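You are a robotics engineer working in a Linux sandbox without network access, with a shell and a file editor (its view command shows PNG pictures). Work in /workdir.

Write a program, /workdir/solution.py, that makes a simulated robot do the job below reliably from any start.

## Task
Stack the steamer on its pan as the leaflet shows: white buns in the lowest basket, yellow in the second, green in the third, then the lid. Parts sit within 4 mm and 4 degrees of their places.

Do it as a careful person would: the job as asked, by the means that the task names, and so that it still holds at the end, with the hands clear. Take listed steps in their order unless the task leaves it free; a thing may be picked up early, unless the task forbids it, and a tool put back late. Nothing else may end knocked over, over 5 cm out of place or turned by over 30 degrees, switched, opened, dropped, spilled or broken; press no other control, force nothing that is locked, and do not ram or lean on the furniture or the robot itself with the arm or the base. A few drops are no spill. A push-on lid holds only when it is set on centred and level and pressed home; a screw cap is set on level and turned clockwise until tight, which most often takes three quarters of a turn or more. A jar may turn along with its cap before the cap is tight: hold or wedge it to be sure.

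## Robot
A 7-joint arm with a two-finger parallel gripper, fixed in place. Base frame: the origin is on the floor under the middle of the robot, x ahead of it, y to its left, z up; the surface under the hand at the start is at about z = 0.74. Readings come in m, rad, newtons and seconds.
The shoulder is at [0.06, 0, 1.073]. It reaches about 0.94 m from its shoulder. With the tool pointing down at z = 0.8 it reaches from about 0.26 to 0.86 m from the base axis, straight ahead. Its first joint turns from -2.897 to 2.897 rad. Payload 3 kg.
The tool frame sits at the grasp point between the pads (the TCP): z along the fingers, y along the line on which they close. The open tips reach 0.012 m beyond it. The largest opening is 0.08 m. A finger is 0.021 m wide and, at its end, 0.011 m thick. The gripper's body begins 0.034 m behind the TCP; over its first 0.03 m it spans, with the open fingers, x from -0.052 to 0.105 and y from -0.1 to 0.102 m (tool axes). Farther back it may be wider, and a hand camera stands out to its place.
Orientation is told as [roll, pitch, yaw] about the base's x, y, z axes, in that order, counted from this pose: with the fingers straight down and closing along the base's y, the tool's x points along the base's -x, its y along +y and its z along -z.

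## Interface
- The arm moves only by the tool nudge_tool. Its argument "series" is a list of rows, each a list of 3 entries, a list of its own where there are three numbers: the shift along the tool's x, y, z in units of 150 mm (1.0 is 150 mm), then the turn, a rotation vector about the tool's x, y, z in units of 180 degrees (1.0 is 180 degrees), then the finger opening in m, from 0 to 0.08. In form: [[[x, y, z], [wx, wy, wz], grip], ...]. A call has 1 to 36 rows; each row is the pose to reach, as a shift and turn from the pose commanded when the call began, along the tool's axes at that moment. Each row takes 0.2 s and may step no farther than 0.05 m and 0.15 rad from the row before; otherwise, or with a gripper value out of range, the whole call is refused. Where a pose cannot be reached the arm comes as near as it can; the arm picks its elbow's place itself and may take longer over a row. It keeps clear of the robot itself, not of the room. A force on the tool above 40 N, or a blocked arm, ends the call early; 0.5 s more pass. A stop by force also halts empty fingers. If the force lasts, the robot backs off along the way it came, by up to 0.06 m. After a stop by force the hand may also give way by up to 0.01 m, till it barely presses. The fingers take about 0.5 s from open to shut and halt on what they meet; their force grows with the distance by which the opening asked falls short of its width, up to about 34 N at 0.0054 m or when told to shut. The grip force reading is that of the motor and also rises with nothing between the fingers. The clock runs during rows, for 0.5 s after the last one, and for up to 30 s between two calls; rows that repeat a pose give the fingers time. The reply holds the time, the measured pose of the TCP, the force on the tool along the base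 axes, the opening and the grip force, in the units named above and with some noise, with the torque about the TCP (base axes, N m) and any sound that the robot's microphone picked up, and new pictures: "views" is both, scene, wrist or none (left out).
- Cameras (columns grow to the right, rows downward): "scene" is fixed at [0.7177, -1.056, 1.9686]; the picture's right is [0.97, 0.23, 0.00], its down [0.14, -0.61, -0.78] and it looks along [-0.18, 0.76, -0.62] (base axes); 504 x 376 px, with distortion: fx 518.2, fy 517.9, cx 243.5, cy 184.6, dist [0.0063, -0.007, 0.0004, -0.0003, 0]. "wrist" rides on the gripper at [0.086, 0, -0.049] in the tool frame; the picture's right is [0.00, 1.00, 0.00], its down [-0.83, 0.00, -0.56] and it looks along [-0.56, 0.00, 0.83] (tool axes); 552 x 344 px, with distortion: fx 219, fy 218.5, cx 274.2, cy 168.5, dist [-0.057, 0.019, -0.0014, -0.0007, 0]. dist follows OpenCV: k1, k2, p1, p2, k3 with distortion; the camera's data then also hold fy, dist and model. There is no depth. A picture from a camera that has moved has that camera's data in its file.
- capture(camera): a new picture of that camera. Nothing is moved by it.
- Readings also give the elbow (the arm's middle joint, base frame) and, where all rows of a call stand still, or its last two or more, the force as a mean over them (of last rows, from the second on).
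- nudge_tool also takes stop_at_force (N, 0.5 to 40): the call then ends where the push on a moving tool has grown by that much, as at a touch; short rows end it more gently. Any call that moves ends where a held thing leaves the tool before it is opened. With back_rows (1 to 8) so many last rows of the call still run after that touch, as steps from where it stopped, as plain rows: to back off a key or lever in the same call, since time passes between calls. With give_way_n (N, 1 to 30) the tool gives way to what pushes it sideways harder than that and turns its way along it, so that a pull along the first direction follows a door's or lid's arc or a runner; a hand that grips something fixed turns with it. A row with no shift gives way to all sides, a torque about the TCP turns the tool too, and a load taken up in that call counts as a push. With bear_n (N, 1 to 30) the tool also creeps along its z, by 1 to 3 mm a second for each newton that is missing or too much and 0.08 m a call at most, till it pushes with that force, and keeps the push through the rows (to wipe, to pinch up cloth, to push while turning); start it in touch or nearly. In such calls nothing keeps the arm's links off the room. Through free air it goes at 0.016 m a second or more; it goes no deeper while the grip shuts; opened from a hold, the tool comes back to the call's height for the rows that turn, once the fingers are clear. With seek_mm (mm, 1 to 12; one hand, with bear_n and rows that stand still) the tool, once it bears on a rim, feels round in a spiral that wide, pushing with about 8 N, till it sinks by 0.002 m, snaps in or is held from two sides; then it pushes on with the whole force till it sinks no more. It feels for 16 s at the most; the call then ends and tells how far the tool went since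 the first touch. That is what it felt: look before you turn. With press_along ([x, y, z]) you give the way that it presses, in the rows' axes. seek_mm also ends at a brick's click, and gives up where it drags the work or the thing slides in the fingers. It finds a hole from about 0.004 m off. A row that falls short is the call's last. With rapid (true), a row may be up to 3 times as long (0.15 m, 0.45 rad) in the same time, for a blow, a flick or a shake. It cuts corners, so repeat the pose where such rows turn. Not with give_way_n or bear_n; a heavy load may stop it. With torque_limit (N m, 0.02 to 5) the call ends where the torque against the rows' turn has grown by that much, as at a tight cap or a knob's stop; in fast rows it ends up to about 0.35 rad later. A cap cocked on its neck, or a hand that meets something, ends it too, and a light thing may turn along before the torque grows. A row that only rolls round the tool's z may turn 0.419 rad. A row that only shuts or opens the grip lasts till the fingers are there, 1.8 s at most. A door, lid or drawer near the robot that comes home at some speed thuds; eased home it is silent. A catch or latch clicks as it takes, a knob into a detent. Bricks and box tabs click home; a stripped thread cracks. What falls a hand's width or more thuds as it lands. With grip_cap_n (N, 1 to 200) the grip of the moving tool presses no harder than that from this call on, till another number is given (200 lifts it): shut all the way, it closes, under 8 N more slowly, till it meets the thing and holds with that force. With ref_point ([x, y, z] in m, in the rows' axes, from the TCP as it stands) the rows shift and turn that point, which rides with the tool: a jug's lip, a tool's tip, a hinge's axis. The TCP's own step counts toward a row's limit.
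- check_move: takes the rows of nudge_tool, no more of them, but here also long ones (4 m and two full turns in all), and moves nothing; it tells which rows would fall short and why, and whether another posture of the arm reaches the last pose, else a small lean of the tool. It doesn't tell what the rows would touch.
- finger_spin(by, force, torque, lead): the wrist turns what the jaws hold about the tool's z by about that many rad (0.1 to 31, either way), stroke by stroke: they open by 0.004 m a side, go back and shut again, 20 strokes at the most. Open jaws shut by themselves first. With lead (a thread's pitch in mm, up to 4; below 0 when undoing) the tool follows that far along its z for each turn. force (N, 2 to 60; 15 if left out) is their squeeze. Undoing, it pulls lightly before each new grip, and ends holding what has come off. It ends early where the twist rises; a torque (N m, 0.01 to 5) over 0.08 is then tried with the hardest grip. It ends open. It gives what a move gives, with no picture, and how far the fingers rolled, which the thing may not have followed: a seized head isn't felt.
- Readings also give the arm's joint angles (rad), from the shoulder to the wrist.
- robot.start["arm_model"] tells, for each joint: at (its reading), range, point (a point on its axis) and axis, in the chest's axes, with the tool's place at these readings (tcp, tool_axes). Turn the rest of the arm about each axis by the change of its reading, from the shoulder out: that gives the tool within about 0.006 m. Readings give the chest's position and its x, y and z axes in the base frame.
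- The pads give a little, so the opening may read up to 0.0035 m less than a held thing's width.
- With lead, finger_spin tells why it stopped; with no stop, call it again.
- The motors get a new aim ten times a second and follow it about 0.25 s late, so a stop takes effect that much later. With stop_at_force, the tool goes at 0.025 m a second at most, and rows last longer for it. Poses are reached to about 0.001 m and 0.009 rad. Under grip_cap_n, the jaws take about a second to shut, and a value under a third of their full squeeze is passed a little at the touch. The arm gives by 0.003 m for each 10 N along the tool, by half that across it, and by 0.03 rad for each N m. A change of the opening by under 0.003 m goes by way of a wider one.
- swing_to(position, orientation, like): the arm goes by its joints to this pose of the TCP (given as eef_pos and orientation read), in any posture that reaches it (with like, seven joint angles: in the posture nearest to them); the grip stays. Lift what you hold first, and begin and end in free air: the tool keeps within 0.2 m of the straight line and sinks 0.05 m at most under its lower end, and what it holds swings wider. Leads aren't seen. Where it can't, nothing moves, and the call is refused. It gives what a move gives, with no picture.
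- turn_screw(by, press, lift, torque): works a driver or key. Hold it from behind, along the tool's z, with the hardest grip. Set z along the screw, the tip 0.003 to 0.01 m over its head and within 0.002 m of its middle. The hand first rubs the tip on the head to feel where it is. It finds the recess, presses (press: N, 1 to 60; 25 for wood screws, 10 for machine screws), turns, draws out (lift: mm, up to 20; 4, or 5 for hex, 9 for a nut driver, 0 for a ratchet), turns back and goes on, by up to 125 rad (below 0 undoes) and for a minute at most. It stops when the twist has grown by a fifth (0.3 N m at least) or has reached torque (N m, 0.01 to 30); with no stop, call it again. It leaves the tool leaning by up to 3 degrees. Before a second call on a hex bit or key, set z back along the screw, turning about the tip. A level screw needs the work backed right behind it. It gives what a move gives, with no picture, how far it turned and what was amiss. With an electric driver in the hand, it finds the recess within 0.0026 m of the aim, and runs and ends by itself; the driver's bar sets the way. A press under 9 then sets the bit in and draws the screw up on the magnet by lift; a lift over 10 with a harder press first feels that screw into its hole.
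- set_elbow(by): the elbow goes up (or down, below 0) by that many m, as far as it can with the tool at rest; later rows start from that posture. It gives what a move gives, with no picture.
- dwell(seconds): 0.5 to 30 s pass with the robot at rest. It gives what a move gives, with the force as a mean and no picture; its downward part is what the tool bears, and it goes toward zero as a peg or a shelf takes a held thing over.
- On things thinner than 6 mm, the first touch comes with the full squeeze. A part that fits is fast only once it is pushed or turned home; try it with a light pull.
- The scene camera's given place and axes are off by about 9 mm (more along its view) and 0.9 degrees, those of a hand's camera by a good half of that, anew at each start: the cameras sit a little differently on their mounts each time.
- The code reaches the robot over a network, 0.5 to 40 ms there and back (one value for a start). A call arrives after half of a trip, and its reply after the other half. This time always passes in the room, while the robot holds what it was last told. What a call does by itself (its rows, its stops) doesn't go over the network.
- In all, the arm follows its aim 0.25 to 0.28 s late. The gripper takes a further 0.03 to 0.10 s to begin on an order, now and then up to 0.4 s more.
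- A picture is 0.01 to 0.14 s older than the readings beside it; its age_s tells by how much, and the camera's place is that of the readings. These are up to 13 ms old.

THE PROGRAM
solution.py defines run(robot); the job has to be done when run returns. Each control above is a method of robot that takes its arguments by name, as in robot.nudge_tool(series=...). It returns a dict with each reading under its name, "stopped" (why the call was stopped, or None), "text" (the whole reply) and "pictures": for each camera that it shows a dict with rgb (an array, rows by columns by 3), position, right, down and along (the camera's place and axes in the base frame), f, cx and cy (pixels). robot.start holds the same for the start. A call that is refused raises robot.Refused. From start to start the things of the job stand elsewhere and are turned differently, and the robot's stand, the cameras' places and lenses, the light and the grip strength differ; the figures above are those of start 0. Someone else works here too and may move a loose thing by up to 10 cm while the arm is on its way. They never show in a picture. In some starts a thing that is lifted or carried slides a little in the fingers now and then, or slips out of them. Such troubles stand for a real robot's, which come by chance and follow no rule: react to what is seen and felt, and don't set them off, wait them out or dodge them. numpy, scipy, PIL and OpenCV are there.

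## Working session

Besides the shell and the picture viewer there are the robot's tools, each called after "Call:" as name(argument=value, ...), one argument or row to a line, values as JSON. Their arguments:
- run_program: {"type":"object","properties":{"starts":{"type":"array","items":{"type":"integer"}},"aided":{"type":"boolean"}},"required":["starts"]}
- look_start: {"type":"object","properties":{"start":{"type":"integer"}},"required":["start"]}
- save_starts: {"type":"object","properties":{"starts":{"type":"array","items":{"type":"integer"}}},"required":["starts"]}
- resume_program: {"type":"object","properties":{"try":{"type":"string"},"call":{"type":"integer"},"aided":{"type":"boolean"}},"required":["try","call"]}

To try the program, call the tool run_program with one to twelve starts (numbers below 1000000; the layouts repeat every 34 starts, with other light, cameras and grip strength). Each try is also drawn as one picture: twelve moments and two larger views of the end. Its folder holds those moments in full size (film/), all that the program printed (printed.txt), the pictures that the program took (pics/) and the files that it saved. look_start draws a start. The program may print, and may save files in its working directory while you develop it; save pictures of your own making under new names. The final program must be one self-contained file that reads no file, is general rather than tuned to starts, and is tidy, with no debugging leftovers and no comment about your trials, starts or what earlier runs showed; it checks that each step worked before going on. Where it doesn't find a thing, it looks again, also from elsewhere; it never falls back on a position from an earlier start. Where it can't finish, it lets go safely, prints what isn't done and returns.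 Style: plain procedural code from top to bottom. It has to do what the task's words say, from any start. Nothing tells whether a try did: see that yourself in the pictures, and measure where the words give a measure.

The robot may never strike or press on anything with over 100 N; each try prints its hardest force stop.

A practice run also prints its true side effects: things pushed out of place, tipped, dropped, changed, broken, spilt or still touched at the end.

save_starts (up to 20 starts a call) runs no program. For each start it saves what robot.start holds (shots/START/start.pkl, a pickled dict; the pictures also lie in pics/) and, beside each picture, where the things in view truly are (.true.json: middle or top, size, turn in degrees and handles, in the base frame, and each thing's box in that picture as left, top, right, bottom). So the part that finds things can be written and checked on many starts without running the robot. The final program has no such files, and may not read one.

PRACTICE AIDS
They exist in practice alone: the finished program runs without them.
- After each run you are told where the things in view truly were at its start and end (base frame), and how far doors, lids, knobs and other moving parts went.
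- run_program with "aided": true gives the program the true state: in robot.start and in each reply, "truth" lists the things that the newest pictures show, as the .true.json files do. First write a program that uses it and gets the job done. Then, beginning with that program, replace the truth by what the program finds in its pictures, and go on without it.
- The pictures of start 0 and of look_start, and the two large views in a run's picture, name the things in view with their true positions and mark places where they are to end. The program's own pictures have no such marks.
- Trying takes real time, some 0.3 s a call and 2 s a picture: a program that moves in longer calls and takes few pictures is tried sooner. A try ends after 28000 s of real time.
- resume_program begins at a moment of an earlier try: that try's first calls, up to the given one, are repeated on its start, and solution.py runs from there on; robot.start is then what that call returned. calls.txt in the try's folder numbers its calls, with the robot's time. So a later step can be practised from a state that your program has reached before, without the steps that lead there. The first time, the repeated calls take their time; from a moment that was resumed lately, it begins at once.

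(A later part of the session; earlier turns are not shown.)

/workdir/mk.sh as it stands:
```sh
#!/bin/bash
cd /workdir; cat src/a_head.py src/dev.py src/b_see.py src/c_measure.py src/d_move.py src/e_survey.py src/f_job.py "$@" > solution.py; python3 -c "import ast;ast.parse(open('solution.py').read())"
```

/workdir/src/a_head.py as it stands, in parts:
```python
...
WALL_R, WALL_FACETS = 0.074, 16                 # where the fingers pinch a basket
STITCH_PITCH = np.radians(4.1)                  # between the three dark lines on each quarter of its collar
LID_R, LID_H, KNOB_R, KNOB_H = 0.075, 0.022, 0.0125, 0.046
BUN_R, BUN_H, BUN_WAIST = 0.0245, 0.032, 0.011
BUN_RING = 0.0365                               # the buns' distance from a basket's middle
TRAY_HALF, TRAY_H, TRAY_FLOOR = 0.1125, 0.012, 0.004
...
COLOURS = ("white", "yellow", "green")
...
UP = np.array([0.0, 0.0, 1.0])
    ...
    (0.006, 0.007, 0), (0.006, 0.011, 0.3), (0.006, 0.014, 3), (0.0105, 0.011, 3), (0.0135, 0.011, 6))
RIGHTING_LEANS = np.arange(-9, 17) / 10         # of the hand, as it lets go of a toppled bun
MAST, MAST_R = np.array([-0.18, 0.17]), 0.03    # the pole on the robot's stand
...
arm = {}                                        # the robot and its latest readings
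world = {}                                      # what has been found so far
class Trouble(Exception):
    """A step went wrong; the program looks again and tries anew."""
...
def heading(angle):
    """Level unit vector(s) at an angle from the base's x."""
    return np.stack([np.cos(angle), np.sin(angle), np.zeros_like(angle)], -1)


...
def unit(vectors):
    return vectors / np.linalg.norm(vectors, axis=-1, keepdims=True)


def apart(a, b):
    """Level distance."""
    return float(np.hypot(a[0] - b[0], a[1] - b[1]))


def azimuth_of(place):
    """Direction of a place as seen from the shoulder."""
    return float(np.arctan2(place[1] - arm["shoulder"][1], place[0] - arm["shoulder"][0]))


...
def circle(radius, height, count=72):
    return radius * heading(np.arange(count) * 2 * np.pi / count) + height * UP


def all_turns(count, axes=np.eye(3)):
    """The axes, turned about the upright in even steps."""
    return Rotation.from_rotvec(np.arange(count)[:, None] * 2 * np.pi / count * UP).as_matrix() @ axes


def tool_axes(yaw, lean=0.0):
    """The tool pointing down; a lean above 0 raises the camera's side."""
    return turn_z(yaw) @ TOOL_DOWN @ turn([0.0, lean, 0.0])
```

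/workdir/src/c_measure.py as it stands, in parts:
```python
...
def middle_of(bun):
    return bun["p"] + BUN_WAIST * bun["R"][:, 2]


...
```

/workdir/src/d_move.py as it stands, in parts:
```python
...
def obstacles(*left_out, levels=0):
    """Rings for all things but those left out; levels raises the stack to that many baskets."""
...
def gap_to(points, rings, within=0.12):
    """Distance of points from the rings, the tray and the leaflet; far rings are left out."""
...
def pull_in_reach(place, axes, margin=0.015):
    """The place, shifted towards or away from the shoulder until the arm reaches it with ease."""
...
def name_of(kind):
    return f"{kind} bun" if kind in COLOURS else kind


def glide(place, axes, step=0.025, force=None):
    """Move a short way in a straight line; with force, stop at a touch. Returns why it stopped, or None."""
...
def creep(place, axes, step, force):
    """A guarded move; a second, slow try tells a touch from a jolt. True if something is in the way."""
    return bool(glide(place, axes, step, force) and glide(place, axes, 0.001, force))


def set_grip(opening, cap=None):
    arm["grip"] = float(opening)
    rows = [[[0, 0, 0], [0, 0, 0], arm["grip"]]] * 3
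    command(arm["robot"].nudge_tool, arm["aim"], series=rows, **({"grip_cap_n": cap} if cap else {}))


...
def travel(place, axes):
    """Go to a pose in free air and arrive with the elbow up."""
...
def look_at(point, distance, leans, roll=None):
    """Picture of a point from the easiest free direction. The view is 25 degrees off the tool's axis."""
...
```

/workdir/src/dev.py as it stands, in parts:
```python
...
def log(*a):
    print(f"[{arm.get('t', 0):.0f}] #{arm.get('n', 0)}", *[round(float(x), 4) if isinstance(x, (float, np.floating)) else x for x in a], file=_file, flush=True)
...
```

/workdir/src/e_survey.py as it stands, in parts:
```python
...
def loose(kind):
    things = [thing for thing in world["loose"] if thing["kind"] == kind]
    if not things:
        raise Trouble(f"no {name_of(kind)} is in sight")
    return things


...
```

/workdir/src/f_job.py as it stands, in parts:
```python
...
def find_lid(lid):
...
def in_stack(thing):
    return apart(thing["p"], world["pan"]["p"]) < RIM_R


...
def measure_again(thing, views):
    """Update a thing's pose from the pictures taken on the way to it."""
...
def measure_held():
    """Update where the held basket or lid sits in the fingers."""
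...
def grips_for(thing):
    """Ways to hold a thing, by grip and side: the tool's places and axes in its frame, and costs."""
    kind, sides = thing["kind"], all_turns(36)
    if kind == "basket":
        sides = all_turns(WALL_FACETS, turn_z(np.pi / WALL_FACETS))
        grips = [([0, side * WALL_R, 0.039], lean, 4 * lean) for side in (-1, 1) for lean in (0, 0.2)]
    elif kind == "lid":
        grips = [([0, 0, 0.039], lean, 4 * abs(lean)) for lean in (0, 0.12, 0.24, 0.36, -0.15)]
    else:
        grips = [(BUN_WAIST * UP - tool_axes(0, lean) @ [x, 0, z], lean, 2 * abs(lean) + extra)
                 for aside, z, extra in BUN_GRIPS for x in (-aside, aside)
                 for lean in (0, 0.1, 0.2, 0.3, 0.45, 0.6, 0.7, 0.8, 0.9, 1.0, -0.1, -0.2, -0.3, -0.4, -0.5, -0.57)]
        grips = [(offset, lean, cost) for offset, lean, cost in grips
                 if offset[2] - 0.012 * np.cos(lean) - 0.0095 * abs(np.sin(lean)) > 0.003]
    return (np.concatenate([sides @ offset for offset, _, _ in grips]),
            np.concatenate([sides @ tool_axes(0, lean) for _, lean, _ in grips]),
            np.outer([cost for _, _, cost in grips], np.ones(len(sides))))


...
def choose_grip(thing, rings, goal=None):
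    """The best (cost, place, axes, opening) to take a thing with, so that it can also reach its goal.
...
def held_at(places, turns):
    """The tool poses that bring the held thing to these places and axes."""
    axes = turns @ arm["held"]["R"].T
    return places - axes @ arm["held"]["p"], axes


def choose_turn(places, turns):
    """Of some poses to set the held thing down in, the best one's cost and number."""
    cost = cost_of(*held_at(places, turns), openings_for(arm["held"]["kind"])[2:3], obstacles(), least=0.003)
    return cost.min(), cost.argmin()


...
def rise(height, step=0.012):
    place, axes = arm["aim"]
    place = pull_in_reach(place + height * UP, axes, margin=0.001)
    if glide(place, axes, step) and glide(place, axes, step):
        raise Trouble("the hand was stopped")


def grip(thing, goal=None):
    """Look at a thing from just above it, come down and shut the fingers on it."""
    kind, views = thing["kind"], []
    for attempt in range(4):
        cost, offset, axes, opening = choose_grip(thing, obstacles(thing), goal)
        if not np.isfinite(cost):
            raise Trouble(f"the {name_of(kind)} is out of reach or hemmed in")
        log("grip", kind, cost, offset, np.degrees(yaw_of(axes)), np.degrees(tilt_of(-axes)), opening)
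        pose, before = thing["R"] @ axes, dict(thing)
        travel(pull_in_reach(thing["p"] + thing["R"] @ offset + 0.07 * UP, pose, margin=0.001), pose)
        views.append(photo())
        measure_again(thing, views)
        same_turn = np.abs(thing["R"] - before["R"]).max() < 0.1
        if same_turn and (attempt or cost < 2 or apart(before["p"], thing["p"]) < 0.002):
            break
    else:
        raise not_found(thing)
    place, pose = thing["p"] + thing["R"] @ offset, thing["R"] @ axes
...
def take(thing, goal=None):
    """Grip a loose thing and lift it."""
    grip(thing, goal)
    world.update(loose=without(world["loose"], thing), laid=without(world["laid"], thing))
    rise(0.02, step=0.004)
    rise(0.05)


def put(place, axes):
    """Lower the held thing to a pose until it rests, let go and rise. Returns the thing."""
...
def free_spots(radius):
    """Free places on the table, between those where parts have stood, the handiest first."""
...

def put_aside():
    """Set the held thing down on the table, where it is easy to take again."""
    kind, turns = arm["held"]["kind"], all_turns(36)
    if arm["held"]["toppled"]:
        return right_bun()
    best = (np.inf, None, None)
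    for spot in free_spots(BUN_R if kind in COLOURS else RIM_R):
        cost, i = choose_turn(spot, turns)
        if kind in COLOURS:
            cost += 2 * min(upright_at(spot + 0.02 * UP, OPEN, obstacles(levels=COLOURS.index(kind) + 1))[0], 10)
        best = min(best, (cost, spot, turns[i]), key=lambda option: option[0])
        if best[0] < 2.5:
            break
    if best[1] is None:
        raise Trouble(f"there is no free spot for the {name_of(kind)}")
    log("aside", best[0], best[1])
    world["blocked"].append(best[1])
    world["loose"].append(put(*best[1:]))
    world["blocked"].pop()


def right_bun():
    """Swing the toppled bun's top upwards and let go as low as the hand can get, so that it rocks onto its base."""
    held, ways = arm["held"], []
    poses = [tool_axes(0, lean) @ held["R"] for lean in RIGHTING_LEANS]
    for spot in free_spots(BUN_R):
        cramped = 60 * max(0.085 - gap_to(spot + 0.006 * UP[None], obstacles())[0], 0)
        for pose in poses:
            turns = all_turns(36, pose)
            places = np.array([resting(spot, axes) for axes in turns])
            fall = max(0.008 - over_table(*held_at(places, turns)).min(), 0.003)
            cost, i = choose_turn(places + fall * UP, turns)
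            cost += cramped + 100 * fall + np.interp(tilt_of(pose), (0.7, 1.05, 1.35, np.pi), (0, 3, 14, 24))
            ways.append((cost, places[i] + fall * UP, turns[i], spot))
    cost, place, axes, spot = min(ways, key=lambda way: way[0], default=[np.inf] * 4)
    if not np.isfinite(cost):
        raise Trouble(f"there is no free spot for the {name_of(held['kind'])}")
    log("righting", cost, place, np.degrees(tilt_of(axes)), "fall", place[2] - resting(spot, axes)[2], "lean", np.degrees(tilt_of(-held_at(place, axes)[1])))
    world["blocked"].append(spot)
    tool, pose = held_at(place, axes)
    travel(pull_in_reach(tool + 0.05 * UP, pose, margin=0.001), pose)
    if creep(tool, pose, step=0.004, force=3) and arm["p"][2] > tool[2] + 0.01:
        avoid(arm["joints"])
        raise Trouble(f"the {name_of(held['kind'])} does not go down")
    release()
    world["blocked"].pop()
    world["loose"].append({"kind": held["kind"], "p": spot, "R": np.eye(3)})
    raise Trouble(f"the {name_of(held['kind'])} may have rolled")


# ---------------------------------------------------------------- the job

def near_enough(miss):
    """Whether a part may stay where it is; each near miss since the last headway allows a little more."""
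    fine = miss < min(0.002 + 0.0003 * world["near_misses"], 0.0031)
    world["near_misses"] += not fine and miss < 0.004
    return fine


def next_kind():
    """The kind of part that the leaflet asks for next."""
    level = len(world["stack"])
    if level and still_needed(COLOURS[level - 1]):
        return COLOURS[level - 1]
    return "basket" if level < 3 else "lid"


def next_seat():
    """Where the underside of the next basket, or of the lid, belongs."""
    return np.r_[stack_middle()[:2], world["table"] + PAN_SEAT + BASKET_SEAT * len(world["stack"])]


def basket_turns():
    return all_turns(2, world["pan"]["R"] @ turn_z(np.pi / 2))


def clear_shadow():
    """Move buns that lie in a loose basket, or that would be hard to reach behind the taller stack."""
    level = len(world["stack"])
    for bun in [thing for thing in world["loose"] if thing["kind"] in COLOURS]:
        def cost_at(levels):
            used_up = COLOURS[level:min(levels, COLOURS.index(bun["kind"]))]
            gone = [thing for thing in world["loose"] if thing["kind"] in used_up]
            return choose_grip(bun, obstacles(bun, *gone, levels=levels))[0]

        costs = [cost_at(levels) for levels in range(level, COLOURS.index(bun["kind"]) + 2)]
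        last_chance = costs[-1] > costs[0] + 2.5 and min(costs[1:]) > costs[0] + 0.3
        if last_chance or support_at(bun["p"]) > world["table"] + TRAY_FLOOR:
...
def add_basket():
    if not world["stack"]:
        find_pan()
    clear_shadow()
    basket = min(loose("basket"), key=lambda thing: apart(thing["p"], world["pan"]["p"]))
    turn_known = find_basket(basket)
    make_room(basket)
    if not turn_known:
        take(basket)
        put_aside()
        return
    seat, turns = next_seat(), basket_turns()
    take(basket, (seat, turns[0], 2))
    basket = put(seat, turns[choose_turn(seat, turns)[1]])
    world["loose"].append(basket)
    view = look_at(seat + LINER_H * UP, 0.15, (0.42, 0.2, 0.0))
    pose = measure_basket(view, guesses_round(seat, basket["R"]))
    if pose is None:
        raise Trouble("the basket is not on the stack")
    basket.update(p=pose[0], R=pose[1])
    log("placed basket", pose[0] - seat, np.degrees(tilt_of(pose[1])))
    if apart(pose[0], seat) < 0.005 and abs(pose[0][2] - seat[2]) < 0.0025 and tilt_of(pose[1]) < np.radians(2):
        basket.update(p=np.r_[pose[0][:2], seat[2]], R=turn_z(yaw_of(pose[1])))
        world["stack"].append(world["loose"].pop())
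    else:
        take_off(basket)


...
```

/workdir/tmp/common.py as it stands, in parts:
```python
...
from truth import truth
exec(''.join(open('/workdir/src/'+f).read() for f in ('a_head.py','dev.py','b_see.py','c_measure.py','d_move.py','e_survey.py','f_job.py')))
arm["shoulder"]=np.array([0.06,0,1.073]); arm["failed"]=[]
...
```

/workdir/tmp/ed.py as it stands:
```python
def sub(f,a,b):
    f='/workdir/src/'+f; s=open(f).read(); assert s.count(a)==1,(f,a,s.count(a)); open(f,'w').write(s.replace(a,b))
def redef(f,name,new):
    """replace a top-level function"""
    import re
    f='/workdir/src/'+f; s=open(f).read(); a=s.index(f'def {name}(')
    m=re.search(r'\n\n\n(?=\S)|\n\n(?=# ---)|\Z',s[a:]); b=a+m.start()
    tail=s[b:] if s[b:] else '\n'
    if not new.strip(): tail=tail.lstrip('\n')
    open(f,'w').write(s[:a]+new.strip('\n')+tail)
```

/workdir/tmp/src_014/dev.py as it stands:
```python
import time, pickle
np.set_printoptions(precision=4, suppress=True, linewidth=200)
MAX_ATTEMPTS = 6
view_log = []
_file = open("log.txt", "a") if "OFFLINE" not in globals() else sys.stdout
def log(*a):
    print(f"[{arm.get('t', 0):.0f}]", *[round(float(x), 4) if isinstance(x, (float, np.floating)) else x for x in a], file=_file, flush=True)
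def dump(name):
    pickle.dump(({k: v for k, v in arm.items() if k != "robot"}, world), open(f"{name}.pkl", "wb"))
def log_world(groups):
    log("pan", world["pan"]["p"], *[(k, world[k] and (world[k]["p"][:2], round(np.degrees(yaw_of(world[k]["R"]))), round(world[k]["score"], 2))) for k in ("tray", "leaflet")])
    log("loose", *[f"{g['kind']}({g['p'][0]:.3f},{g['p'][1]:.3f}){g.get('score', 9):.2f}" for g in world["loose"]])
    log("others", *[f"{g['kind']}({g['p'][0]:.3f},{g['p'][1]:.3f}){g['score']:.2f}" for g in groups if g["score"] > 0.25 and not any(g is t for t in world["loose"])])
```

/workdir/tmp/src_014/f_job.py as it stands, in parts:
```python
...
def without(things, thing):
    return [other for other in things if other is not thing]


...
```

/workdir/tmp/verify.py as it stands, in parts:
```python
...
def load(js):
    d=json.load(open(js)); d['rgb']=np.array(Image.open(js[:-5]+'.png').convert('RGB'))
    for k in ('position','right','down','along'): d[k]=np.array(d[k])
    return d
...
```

```bash
cd /workdir && cp -r src tmp/src_055 && python3 - <<'EOF'
import sys; sys.path.insert(0,'tmp')
from ed import sub
sub('a_head.py', """LID_R, LID_H, KNOB_R, KNOB_H = 0.075, 0.022, 0.0125, 0.046
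""", """LID_R, LID_H, KNOB_R, KNOB_H = 0.075, 0.022, 0.0125, 0.046
LID_PLAY = 0.046                                # how far a bun under the hollow lid can lie from its middle
""")
sub('a_head.py', """RIGHTING_LEANS =""", """LID_REACH = 0.888                               # from the shoulder to the middle of a lid that is held low
RIGHTING_LEANS =""")
sub('f_job.py', """        grips = [([0, side * WALL_R, 0.039], lean, 4 * lean) for side in (-1, 1) for lean in (0, 0.2)]
""", """        grips = [([0, side * WALL_R, 0.039], lean, cost)
                 for side in (-1, 1) for lean, cost in ((0, 0), (0.2, 0.8), (0.45, 14))]
""")
sub('f_job.py', """        grips = [([0, 0, 0.039], lean, 4 * abs(lean)) for lean in (0, 0.12, 0.24, 0.36, -0.15)]
""", """        grips = [([0, 0, 0.039], lean, 4 * abs(lean)) for lean in (0, 0.12, 0.24, 0.36, -0.15)]
        grips.append(([0, 0, 0.04], 0.7, 4))
""")
sub('f_job.py', """        if not np.isfinite(cost):
            raise Trouble(f"the {name_of(kind)} is out of reach or hemmed in")
""", """        if not np.isfinite(cost):
            if kind in COLOURS and not in_stack(thing):
                draw_out(thing)
            raise Trouble(f"the {name_of(kind)} was out of reach or hemmed in")
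""")
sub('f_job.py', '''def put_aside():
    """Set the held thing down on the table, where it is easy to take again."""''', '''def in_the_way(place, track):
    """Whether the lid would touch a bun at this place as it goes along the track."""
    return any(apart(place, point) < LID_R + BUN_R + 0.005 for point in track)


def put_aside(track=()):
    """Set the held thing down on the table, where it is easy to take again and off the lid's track."""''')
sub('f_job.py', '''        cost, i = choose_turn(spot, turns)
        if kind in COLOURS:
''', '''        cost, i = choose_turn(spot, turns)
        if kind in COLOURS:
            cost += 20 * in_the_way(spot, track)
''')
sub('f_job.py', '''    if best[1] is None:
        raise Trouble(f"there is no free spot for the {name_of(kind)}")
''', '''    if best[1] is None:
        world["blocked"] = []
        raise Trouble(f"there is no free spot for the {name_of(kind)}")
''')
sub('f_job.py', '''    raise Trouble(f"the {name_of(held['kind'])} may have rolled")

''', '''    raise Trouble(f"the {name_of(held['kind'])} may have rolled")


def lid_track(bun, lid):
    """The places of the lid that draw a bun under it towards a free spot, to where it is easiest to grip."""
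    under, best = np.r_[middle_of(bun)[:2], world["table"]], (np.inf, None)
    rings = obstacles(lid, *[thing for thing in world["loose"] if thing["kind"] in COLOURS])
    for spot, pull in itertools.product(free_spots(BUN_R), (0.035, 0.06, 0.09)):
        way = unit(spot - under)
        tracks = [under + np.linspace(lead, LID_PLAY + pull, 6)[:, None] * way + 0.02 * UP
                  for lead in (0.035, 0.045, 0.055, 0.062)]
        tracks = [track for track in tracks if apart(track[0], arm["shoulder"]) < LID_REACH
                  and gap_to(track[:, None] + circle(LID_R, 0), rings).min() > 0]
        if tracks and gap_to((under + pull * way + 0.008 * UP)[None], rings)[0] > BUN_R:
            cost = choose_grip({**bun, "p": bun["p"] + pull * way}, rings)[0] + 100 * apart(tracks[0][0], under)
            cost += 20 * pull + 2 * sum(in_the_way(other["p"], tracks[0]) for other in world["loose"])
            best = min(best, (cost, tracks[0]), key=lambda option: option[0])
    if best[1] is None:
        raise Trouble(f"the {name_of(bun['kind'])} can't be fetched from where it lies")
    log("track", best[0], under, best[1][0], best[1][-1])
    return best[1]


def draw_out(bun):
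    """Fetch a bun that the fingers can't get round: cup the lid over it and draw it onto open ground."""
    measure_again(bun, [look_at(middle_of(bun), 0.2, (0.6, 0.42, 0.2))])
    lid, turns = loose("lid")[0], all_turns(72)
    track = lid_track(bun, lid)
    for other in without(world["loose"], bun):
        if other["kind"] in COLOURS and in_the_way(other["p"], track):
            if np.isfinite(choose_grip(other, obstacles(other))[0]):
                take(other)
                put_aside(track)
    find_lid(lid)
    take(lid, (track[0], np.eye(3), 36))
    cost, i = choose_turn(track[0], turns)
    if np.isfinite(cost):
        tool, pose = held_at(track[0], turns[i])
        travel(pull_in_reach(tool + 0.055 * UP, pose, margin=0.001), pose)
        measure_held()
        tool, pose = held_at(track[0], turns[i])
        if not creep(tool + 0.02 * UP, pose, step=0.004, force=3):
            creep(tool, pose, step=0.001, force=2)
        log("cupped", cost, arm["p"] - tool)
        glide(arm["p"] + track[-1] - track[0], pose, step=0.003, force=6)
        log("drawn", arm["p"] - tool)
        rise(0.04, step=0.005)
    put_aside()

''')
sub('f_job.py', '''    take(basket, (seat, turns[0], 2))
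    basket = put(seat, turns[choose_turn(seat, turns)[1]])
''', '''    take(basket, (seat, turns[0], 2))
    cost, best = choose_turn(seat, turns)
    if not np.isfinite(cost):
        put_aside()
        return
    basket = put(seat, turns[best])
''')
EOF
cat > tmp/w3.py <<'EOF'
exec(open('/workdir/tmp/common.py').read())
a,w=pickle.load(open('runs/054_start1075/trouble1.pkl','rb')); arm.update(a); world.update(w)
bun=[t for t in world['loose'] if t['kind']=='white' and apart(t['p'],world['pan']['p'])<0.12][0]
def t(bun):
    t0=time.time()
    try: lid_track(bun,loose('lid')[0])
    except Trouble as e: print(e)
    print('  r',round(apart(bun['p'],arm['shoulder']),3),'spots',len(free_spots(BUN_R)),'%.1f s'%(time.time()-t0))
t(bun); bun['p']=np.array([.434,.389,.74]); t(bun)
a,w=pickle.load(open('runs/057_start276/state.pkl','rb')); arm.update(a); world.update(w)
bun=loose('green')[0]
for p in ((.7,.627),(.666,.709),(.69,.705),(.70,.72)):
    bun['p']=np.r_[p,.74]; t(bun)
EOF
python3 tmp/w3.py 2>&1 | cut -c1-200
```

```text
the white bun can't be fetched from where it lies
  r 0.538 spots 14 0.2 s
the white bun can't be fetched from where it lies
  r 0.54 spots 14 0.2 s
[726] #406 track 7.8749 [0.7   0.627 0.74 ] [0.6793 0.5988 0.76  ] [0.6373 0.5415 0.76  ]
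  r 0.896 spots 26 18.2 s
[726] #406 track 10.7679 [0.666 0.709 0.74 ] [0.6414 0.6598 0.76  ] [0.6052 0.5873 0.76  ]
  r 0.933 spots 25 10.1 s
[726] #406 track 11.7108 [0.69  0.705 0.74 ] [0.6521 0.6559 0.76  ] [0.6068 0.5974 0.76  ]
  r 0.945 spots 26 4.2 s
the green bun can't be fetched from where it lies
  r 0.963 spots 26 0.0 s
```

```bash
cd /workdir && python3 - <<'EOF'
import sys; sys.path.insert(0,'tmp')
from ed import sub, redef
redef('f_job.py','lid_track','''def lid_track(bun, lid):
    """The places of the lid that draw a bun under it towards a free spot, to where it is easiest to grip."""
    under, best = np.r_[middle_of(bun)[:2], world["table"]], (np.inf, None)
    rings = obstacles(lid, *[thing for thing in world["loose"] if thing["kind"] in COLOURS])

    def fits(place):
        return apart(place, arm["shoulder"]) < LID_REACH and gap_to(place + circle(LID_R, 0), rings).min() > 0.002

    starts = [place for lead in np.arange(0.035, 0.066, 0.003) for place in under + circle(lead, 0.02) if fits(place)]
    for spot, pull in itertools.product(free_spots(BUN_R) if starts else [], (0.035, 0.06, 0.09)):
        end = under + (LID_PLAY + pull) * unit(spot - under) + 0.02 * UP
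        track = np.linspace(min(starts, key=lambda place: 3 * apart(place, under) + apart(place, end)), end, 6)
        shift = end - LID_PLAY * unit(end - track[0]) - 0.02 * UP - under
        if all(map(fits, track)) and gap_to((under + shift + 0.008 * UP)[None], rings)[0] > BUN_R:
            cost = choose_grip({**bun, "p": bun["p"] + shift}, rings)[0] + 40 * apart(track[0], end)
            cost += 2 * sum(in_the_way(other["p"], track) for other in world["loose"])
            best = min(best, (cost, track), key=lambda option: option[0])
    if best[1] is None:
        raise Trouble(f"the {name_of(bun['kind'])} can't be fetched from where it lies")
    log("track", best[0], under, best[1][0], best[1][-1], apart(best[1][0], under))
    return best[1]
''')
EOF
python3 tmp/w3.py 2>&1 | cut -c1-200
```

```text
the white bun can't be fetched from where it lies
  r 0.538 spots 14 0.4 s
the white bun can't be fetched from where it lies
  r 0.54 spots 14 0.5 s
[726] #406 track 5.626 [0.7   0.627 0.74 ] [0.6799 0.5983 0.76  ] [0.6521 0.5617 0.76  ] 0.035
  r 0.896 spots 26 18.2 s
[726] #406 track 7.029 [0.666 0.709 0.74 ] [0.6461 0.6664 0.76  ] [0.6052 0.5873 0.76  ] 0.047
  r 0.933 spots 25 9.5 s
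[726] #406 track 6.695 [0.69  0.705 0.74 ] [0.6521 0.6598 0.76  ] [0.6068 0.5974 0.76  ] 0.059
  r 0.945 spots 26 15.7 s
the green bun can't be fetched from where it lies
  r 0.963 spots 26 0.0 s
```

```bash
cd /workdir && cat > tmp/w4.py <<'EOF'
exec(open('/workdir/tmp/common.py').read())
a,w=pickle.load(open('runs/054_start1075/trouble1.pkl','rb')); arm.update(a); world.update(w)
bun=[t for t in world['loose'] if t['kind']=='white' and apart(t['p'],world['pan']['p'])<0.12][0]
lid=loose('lid')[0]
rings = obstacles(lid, *[thing for thing in world["loose"] if thing["kind"] in COLOURS])
print(rings.round(3)); print(bun['p'], world['tray'])
under=bun['p']
for lead in (0.059,0.062,0.065):
    print(lead, max((round(gap_to(p+circle(LID_R,0),rings).min(),4), p.round(3).tolist()) for p in under+circle(lead,0.02)))
print(np.degrees([np.arctan2(*(s-under)[1::-1]) for s in free_spots(BUN_R)]).round())
EOF
python3 tmp/w4.py 2>&1 | cut -c1-200
```

```text
[[ 0.335  0.645 -1.     0.075  0.75 ]
 [ 0.335  0.645  0.068  0.082  0.784]
 [ 0.335  0.645  0.076  0.082  0.792]
 [ 0.12   0.765 -1.     0.075  0.75 ]
 [ 0.12   0.765  0.068  0.082  0.784]
 [ 0.12   0.765  0.076  0.082  0.792]
 [ 0.338  0.368 -1.     0.075  0.812]
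 [ 0.338  0.368  0.068  0.082  0.846]
 [ 0.338  0.368  0.076  0.082  0.854]
 [ 0.364  0.395 -1.     0.024  0.834]
 [ 0.364  0.395 -1.     0.018  0.844]
 [ 0.339  0.367 -1.     0.082  0.81 ]
 [ 0.279  0.307 -1.     0.033  0.792]
 [ 0.399  0.428 -1.     0.033  0.792]]
[0.4327 0.3883 0.7399] {'p': array([0.5743, 0.2749, 0.7399]), 'R': array([[ 0.6947, -0.7193,  0.    ],
       [ 0.7193,  0.6947,  0.    ],
       [ 0.    ,  0.    ,  1.    ]])}
0.059 (np.float64(-0.0047), [0.491, 0.378, 0.76])
0.062 (np.float64(-0.0017), [0.494, 0.378, 0.76])
0.065 (np.float64(0.0012), [0.497, 0.377, 0.76])
[ 147.  130.  148.  135.  160.  108.  136.  170.  -37. -102.  -81.   12.    2.  123.]
```

```bash
cd /workdir && cat > tmp/exp9.py <<'EOF'


def RESUME():
    a, w = pickle.load(open("/workdir/runs/057_start276/state.pkl", "rb"))
    world.update(w)
    return 11, 0, True

def true_bun():
    arm["robot"].capture(camera="scene")
    t = arm.get("truth") or []
    t = t["things"] if isinstance(t, dict) else t
    return [(x["centre"], x.get("tilt")) for x in t if x["name"].endswith("bun") and x["centre"][2] < 0.8]

LEADS = [0.059, 0.065, 0.068, 0.071]
def lid_track(bun, lid):
    way = heading(np.radians(100 if len(LEADS) % 2 == 0 else -80))
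    lead = LEADS.pop(0)
    log("LEAD", lead, bun["p"])
    return np.linspace(bun["p"] + lead * way, bun["p"] + (LID_PLAY + 0.05) * way, 6) + 0.02 * UP

def next_step():
    if not LEADS:
        world["laid"].append({"kind": "lid", "p": np.array([2, 2, 0.74]), "R": np.eye(3)})
        return
    bun = loose("green")[0]
    log("TRUE", true_bun())
    draw_out(bun)
    t = true_bun(); log("TRUE", t)
    if t: bun["p"] = np.r_[t[0][0][:2], world["table"]]
EOF
./mk.sh tmp/exp9.py
```

```text
(no output)
```

Call:
resume_program(
  try="057_start276",
  call=406,
  aided=true,
)

```text
start 276: the program ran to its end; ended at 970 s after 149 calls; force stops 0; side effects: none; picture: runs/058_start276/film.png
truly, at the start (base frame, m): steamer pan middle [0.29, 0.383, 0.775], turned -2.0 degrees; steamer basket middle [0.06, 0.395, 0.766], turned 10.0 degrees; white bun middle [0.44, 0.41, 0.76], turned 0.0 degrees; white bun middle [0.51, 0.479, 0.76], turned 50.0 degrees; white bun middle [0.585, 0.563, 0.76], turned 151.0 degrees; steamer basket middle [-0.17, 0.541, 0.766], turned -131.0 degrees; yellow bun middle [0.566, 0.396, 0.76], turned 59.0 degrees; yellow bun middle [0.648, 0.478, 0.756], turned 120.0 degrees; yellow bun middle [0.545, 0.664, 0.756], turned 76.0 degrees; steamer basket middle [0.064, 0.608, 0.766], turned 177.0 degrees; green bun middle [0.466, 0.308, 0.756], turned -54.0 degrees; green bun middle [0.625, 0.679, 0.756], turned -110.0 degrees; green bun middle [0.492, 0.554, 0.76], turned 1.0 degrees; woven lid middle [0.269, 0.604, 0.763], turned -7.0 degrees
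truly, at the end (base frame, m): steamer pan middle [0.29, 0.383, 0.775], turned -2.0 degrees; steamer basket middle [0.29, 0.383, 0.828], turned -2.0 degrees; steamer basket middle [0.291, 0.383, 0.916], turned 178.0 degrees; steamer basket middle [0.291, 0.383, 0.872], turned 179.0 degrees; green bun middle [-0.068, 0.599, 0.756], turned 0.0 degrees; green bun middle [0.259, 0.366, 0.916], turned 117.0 degrees; green bun middle [0.291, 0.419, 0.916], turned -11.0 degrees; woven lid middle [0.064, 0.448, 0.763], turned 20.0 degrees
Not done. Not in place: 1 green bun(s).
```

```bash
cd /workdir && grep -E "TRUE|LEAD|cupped|drawn|TROUBLE|held|grip lid|touch" runs/058_start276/log.txt | cut -c1-170
```

```text
[729] #1 TRUE []
[735] #6 LEAD 0.059 [-0.0594  0.5556  0.74  ]
[738] #9 grip lid 2.1887 [0.    0.    0.039] -130.0 6.8755 0.05
[756] #20 held lid [-0.      0.0001  0.0001] [-0.2639  0.075   0.2645]
[765] #22 cupped 0.5605 [-0.0005  0.0003 -0.0002]
[769] #23 drawn [-0.0067  0.0364  0.0001]
[774] #27 held lid [ 0.0018 -0.0002  0.0002] [-2.587   1.898  -0.2082]
[782] #31 touch [-0.001   0.0007 -0.0002]
[789] #36 TRUE [([-0.069, 0.598, 0.756], 0)]
[789] #37 TRUE [([-0.069, 0.598, 0.756], 0)]
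[794] #41 LEAD 0.065 [-0.0697  0.5979  0.74  ]
[797] #44 grip lid 1.7244 [0.    0.    0.039] -130.0 0.0 0.05
[814] #55 held lid [0.     0.0002 0.0001] [-0.2968  0.0731  0.2502]
[822] #57 cupped 0.5741 [-0.0003  0.      0.0004]
[825] #58 drawn [ 0.0053 -0.03    0.    ]
[830] #62 held lid [-0.0046  0.0006  0.0017] [ 2.785  -2.1356  0.7362]
[838] #66 touch [-0.0002  0.     -0.002 ]
[845] #71 TRUE [([-0.067, 0.598, 0.756], 0)]
[845] #72 TRUE [([-0.067, 0.598, 0.756], 0)]
[850] #76 LEAD 0.068 [-0.0677  0.5976  0.74  ]
[855] #80 grip lid 1.7099 [0.    0.    0.039] -130.0 0.0 0.05
[873] #91 held lid [0.0006 0.0002 0.0002] [-0.2913  0.0814 -0.2501]
[881] #93 cupped 0.5677 [0.0003 0.0003 0.0008]
[884] #94 drawn [-0.0049  0.0276  0.0006]
[889] #98 held not seen
[896] #102 touch [-0.0001  0.0003  0.0025]
[903] #107 TRUE [([-0.068, 0.595, 0.756], 0)]
[903] #108 TRUE [([-0.068, 0.595, 0.756], 0)]
[908] #112 LEAD 0.071 [-0.0685  0.5948  0.74  ]
[913] #116 grip lid 1.6749 [0.    0.    0.039] -130.0 0.0 0.05
[931] #127 held lid [-0.0003  0.0003 -0.0001] [-0.282   0.0001 -0.2505]
[940] #129 cupped 0.5553 [-0.     -0.0006  0.0011]
[942] #130 drawn [ 0.0043 -0.026   0.0022]
[947] #134 held not seen
[954] #138 touch [-0.     -0.     -0.0002]
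[962] #143 TRUE [([-0.068, 0.599, 0.756], 0)]
```

```bash
cd /workdir && python3 - <<'EOF'
import sys; sys.path.insert(0,'tmp')
from ed import sub, redef
sub('f_job.py','rings).min() > 0.002\n','rings).min() > 0\n')
sub('f_job.py','np.arange(0.035, 0.066, 0.003)','np.arange(0.035, 0.063, 0.003)')
EOF
cat > tmp/inj4.py <<'EOF'


_add_bun, STAGED = add_bun, []
def add_bun(colour):
    bun = max(loose(colour), key=lambda b: apart(b["p"], arm["shoulder"]))
    if colour in STAGED or apart(bun["p"], arm["shoulder"]) < 0.835:
        return _add_bun(colour)
    STAGED.append(colour)
    measure_again(bun, [look_at(middle_of(bun), 0.2, (0.6, 0.42, 0.2))])
    az = azimuth_of(bun["p"]); out = heading(az)
    rng = np.random.default_rng(int(abs(world["pan"]["p"][0]) * 1e6))
    end = arm["shoulder"] * [1, 1, 0] + rng.uniform(0.872, 0.884) * out + (world["table"] + 0.022) * UP
    poses = np.array([tool_axes(az + d, 0.7) for d in (0, np.pi)])
    pose = poses[np.argmax(poses[:, :, 2] @ out)]
    start = bun["p"] - 0.048 * out + 0.03 * UP
    travel(start + 0.07 * UP, pose)
    set_grip(0.02)
    if not creep(start, pose, 0.005, 3):
        glide(start + 0.01 * out - 0.006 * UP, pose, 0.003, 4)
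        glide(end, pose, 0.002, 5)
        glide(end - 0.015 * out + 0.01 * UP, pose, 0.005)
    log("STAGED", colour, arm["p"])
    raise Trouble(f"test push of {colour}")
EOF
./mk.sh tmp/inj4.py
```

```text
(no output)
```

Call:
run_program(
  starts=[1092,1099,1119,1120],
)

```text
start 1092: the program ran to its end; ended at 790 s after 475 calls; force stops 0; side effects: none; picture: runs/059_start1092/film.png
truly, at the start (base frame, m): steamer pan middle [0.29, 0.383, 0.775], turned -2.0 degrees; steamer basket middle [0.06, 0.395, 0.766], turned 10.0 degrees; white bun middle [0.44, 0.41, 0.76], turned 0.0 degrees; white bun middle [0.51, 0.479, 0.76], turned 50.0 degrees; white bun middle [0.585, 0.563, 0.76], turned 151.0 degrees; steamer basket middle [-0.17, 0.541, 0.766], turned -131.0 degrees; yellow bun middle [0.566, 0.396, 0.76], turned 59.0 degrees; yellow bun middle [0.648, 0.478, 0.756], turned 120.0 degrees; yellow bun middle [0.545, 0.664, 0.756], turned 76.0 degrees; steamer basket middle [0.064, 0.608, 0.766], turned 177.0 degrees; green bun middle [0.466, 0.308, 0.756], turned -54.0 degrees; green bun middle [0.625, 0.679, 0.756], turned -110.0 degrees; green bun middle [0.492, 0.554, 0.76], turned 1.0 degrees; woven lid middle [0.269, 0.604, 0.763], turned -7.0 degrees
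truly, at the end (base frame, m): steamer pan middle [0.29, 0.383, 0.775], turned -2.0 degrees; steamer basket middle [0.291, 0.384, 0.828], turned -2.0 degrees; steamer basket middle [0.291, 0.383, 0.916], turned 178.0 degrees; steamer basket middle [0.291, 0.384, 0.872], turned 178.0 degrees; woven lid middle [0.291, 0.383, 0.957], turned -2.0 degrees
The steamer is stacked.

start 1099: the program ran to its end; ended at 1097 s after 647 calls; force stops 0; side effects: none; picture: runs/059_start1099/film.png
truly, at the start (base frame, m): steamer pan middle [0.291, 0.39, 0.775], turned -1.0 degrees; steamer basket middle [0.076, 0.391, 0.766], turned 0.0 degrees; white bun middle [0.425, 0.31, 0.756], turned 26.0 degrees; white bun middle [0.513, 0.342, 0.756], turned 131.0 degrees; white bun middle [0.685, 0.511, 0.756], turned 4.0 degrees; steamer basket middle [-0.154, 0.594, 0.766], turned 107.0 degrees; yellow bun middle [0.515, 0.43, 0.76], turned 17.0 degrees; yellow bun middle [0.622, 0.677, 0.756], turned 89.0 degrees; yellow bun middle [0.434, 0.664, 0.756], turned -95.0 degrees; steamer basket middle [0.074, 0.597, 0.766], turned 83.0 degrees; green bun middle [0.655, 0.411, 0.756], turned 53.0 degrees; green bun middle [0.506, 0.564, 0.76], turned -80.0 degrees; green bun middle [0.551, 0.669, 0.756], turned 13.0 degrees; woven lid middle [0.293, 0.596, 0.763], turned 2.0 degrees
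truly, at the end (base frame, m): steamer pan middle [0.291, 0.39, 0.775], turned -1.0 degrees; steamer basket middle [0.291, 0.389, 0.828], turned -1.0 degrees; steamer basket middle [0.291, 0.389, 0.916], turned -1.0 degrees; steamer basket middle [0.29, 0.389, 0.872], turned -1.0 degrees; woven lid middle [0.291, 0.389, 0.957], turned 179.0 degrees
Looking again: the basket is not where it was.
Looking again: test push of yellow.
Looking again: the yellow bun was out of reach or hemmed in.
The steamer is stacked.

start 1119: the program ran to its end; ended at 967 s after 581 calls; force stops 0; side effects: none; picture: runs/059_start1119/film.png
truly, at the start (base frame, m): steamer pan middle [0.552, 0.085, 0.775], turned -45.0 degrees; steamer basket middle [0.396, 0.199, 0.766], turned -49.0 degrees; white bun middle [0.676, -0.018, 0.76], turned 158.0 degrees; white bun middle [0.803, 0.016, 0.76], turned 16.0 degrees; white bun middle [0.911, 0.111, 0.756], turned 61.0 degrees; steamer basket middle [0.305, 0.466, 0.766], turned 151.0 degrees; yellow bun middle [0.705, -0.166, 0.756], turned 101.0 degrees; yellow bun middle [0.937, -0.116, 0.756], turned -63.0 degrees; yellow bun middle [0.893, 0.001, 0.76], turned -42.0 degrees; steamer basket middle [0.56, 0.365, 0.766], turned 37.0 degrees; green bun middle [0.809, -0.239, 0.756], turned 79.0 degrees; green bun middle [0.601, -0.079, 0.756], turned 10.0 degrees; green bun middle [0.826, 0.177, 0.756], turned -173.0 degrees; woven lid middle [0.706, 0.237, 0.763], turned -45.0 degrees
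truly, at the end (base frame, m): steamer pan middle [0.551, 0.085, 0.775], turned -45.0 degrees; steamer basket middle [0.552, 0.084, 0.828], turned -45.0 degrees; steamer basket middle [0.552, 0.085, 0.916], turned 135.0 degrees; steamer basket middle [0.552, 0.084, 0.872], turned -45.0 degrees; woven lid middle [0.552, 0.085, 0.957], turned -45.0 degrees
Looking again: test push of white.
The steamer is stacked.

start 1120: the program ran to its end; ended at 2389 s after 1346 calls; force stops 0; side effects: none; picture: runs/059_start1120/film.png
truly, at the start (base frame, m): steamer pan middle [0.235, 0.401, 0.775], turned -180.0 degrees; steamer basket middle [0.044, 0.348, 0.766], turned 1.0 degrees; white bun middle [0.395, 0.43, 0.76], turned 0.0 degrees; white bun middle [0.489, 0.483, 0.76], turned -137.0 degrees; white bun middle [0.647, 0.634, 0.756], turned -114.0 degrees; steamer basket middle [-0.178, 0.475, 0.766], turned 14.0 degrees; yellow bun middle [0.508, 0.341, 0.756], turned 88.0 degrees; yellow bun middle [0.359, 0.3, 0.756], turned -95.0 degrees; yellow bun middle [0.382, 0.661, 0.756], turned -76.0 degrees; steamer basket middle [0.034, 0.553, 0.766], turned 87.0 degrees; green bun middle [0.635, 0.303, 0.756], turned -102.0 degrees; green bun middle [0.382, 0.508, 0.76], turned 112.0 degrees; green bun middle [0.489, 0.711, 0.756], turned -61.0 degrees; woven lid middle [0.229, 0.616, 0.763], turned -6.0 degrees
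truly, at the end (base frame, m): steamer pan middle [0.235, 0.401, 0.775], turned -180.0 degrees; steamer basket middle [0.235, 0.401, 0.828], turned 0.0 degrees; white bun middle [0.235, 0.438, 0.828], turned -58.0 degrees; white bun middle [0.205, 0.383, 0.828], turned -107.0 degrees; white bun middle [0.682, 0.671, 0.756], turned -118.0 degrees; steamer basket middle [-0.178, 0.475, 0.766], turned 14.0 degrees; yellow bun middle [0.508, 0.341, 0.756], turned 88.0 degrees; yellow bun middle [0.359, 0.3, 0.756], turned -95.0 degrees; yellow bun middle [0.382, 0.661, 0.756], turned -76.0 degrees; steamer basket middle [0.034, 0.553, 0.766], turned 87.0 degrees; green bun middle [0.635, 0.303, 0.756], turned -102.0 degrees; green bun middle [0.382, 0.508, 0.76], turned 111.0 degrees; green bun middle [0.489, 0.711, 0.756], turned -61.0 degrees; woven lid middle [0.242, 0.615, 0.763], turned 120.0 degrees
truly, parts that move: light switch rocker turns from -7 (shut) to 7 (open) degrees: -7 at the start, -7 to -7 on the way, -7 at the end
Looking again: test push of white.
Looking again: the arm was held up.
Looking again: the arm was held up.
Looking again: the arm was held up.
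Looking again: the arm was held up.
Looking again: the arm was held up.
Looking again: the arm was held up.
Looking again: the arm was held up.
Looking again: the arm was held up.
Looking again: the arm was held up.
Looking again: the arm was held up.
Looking again: the arm was held up.
Looking again: the arm was held up.
Looking again: the arm was held up.
Looking again: the arm was held up.
Looking again: the arm was held up.
Looking again: the arm was held up.
Looking again: the arm was held up.
Looking again: the arm was held up.
Not done. Not in place: 2 basket(s), 1 lid(s), 3 green bun(s), 3 yellow bun(s), 1 white bun(s).
```

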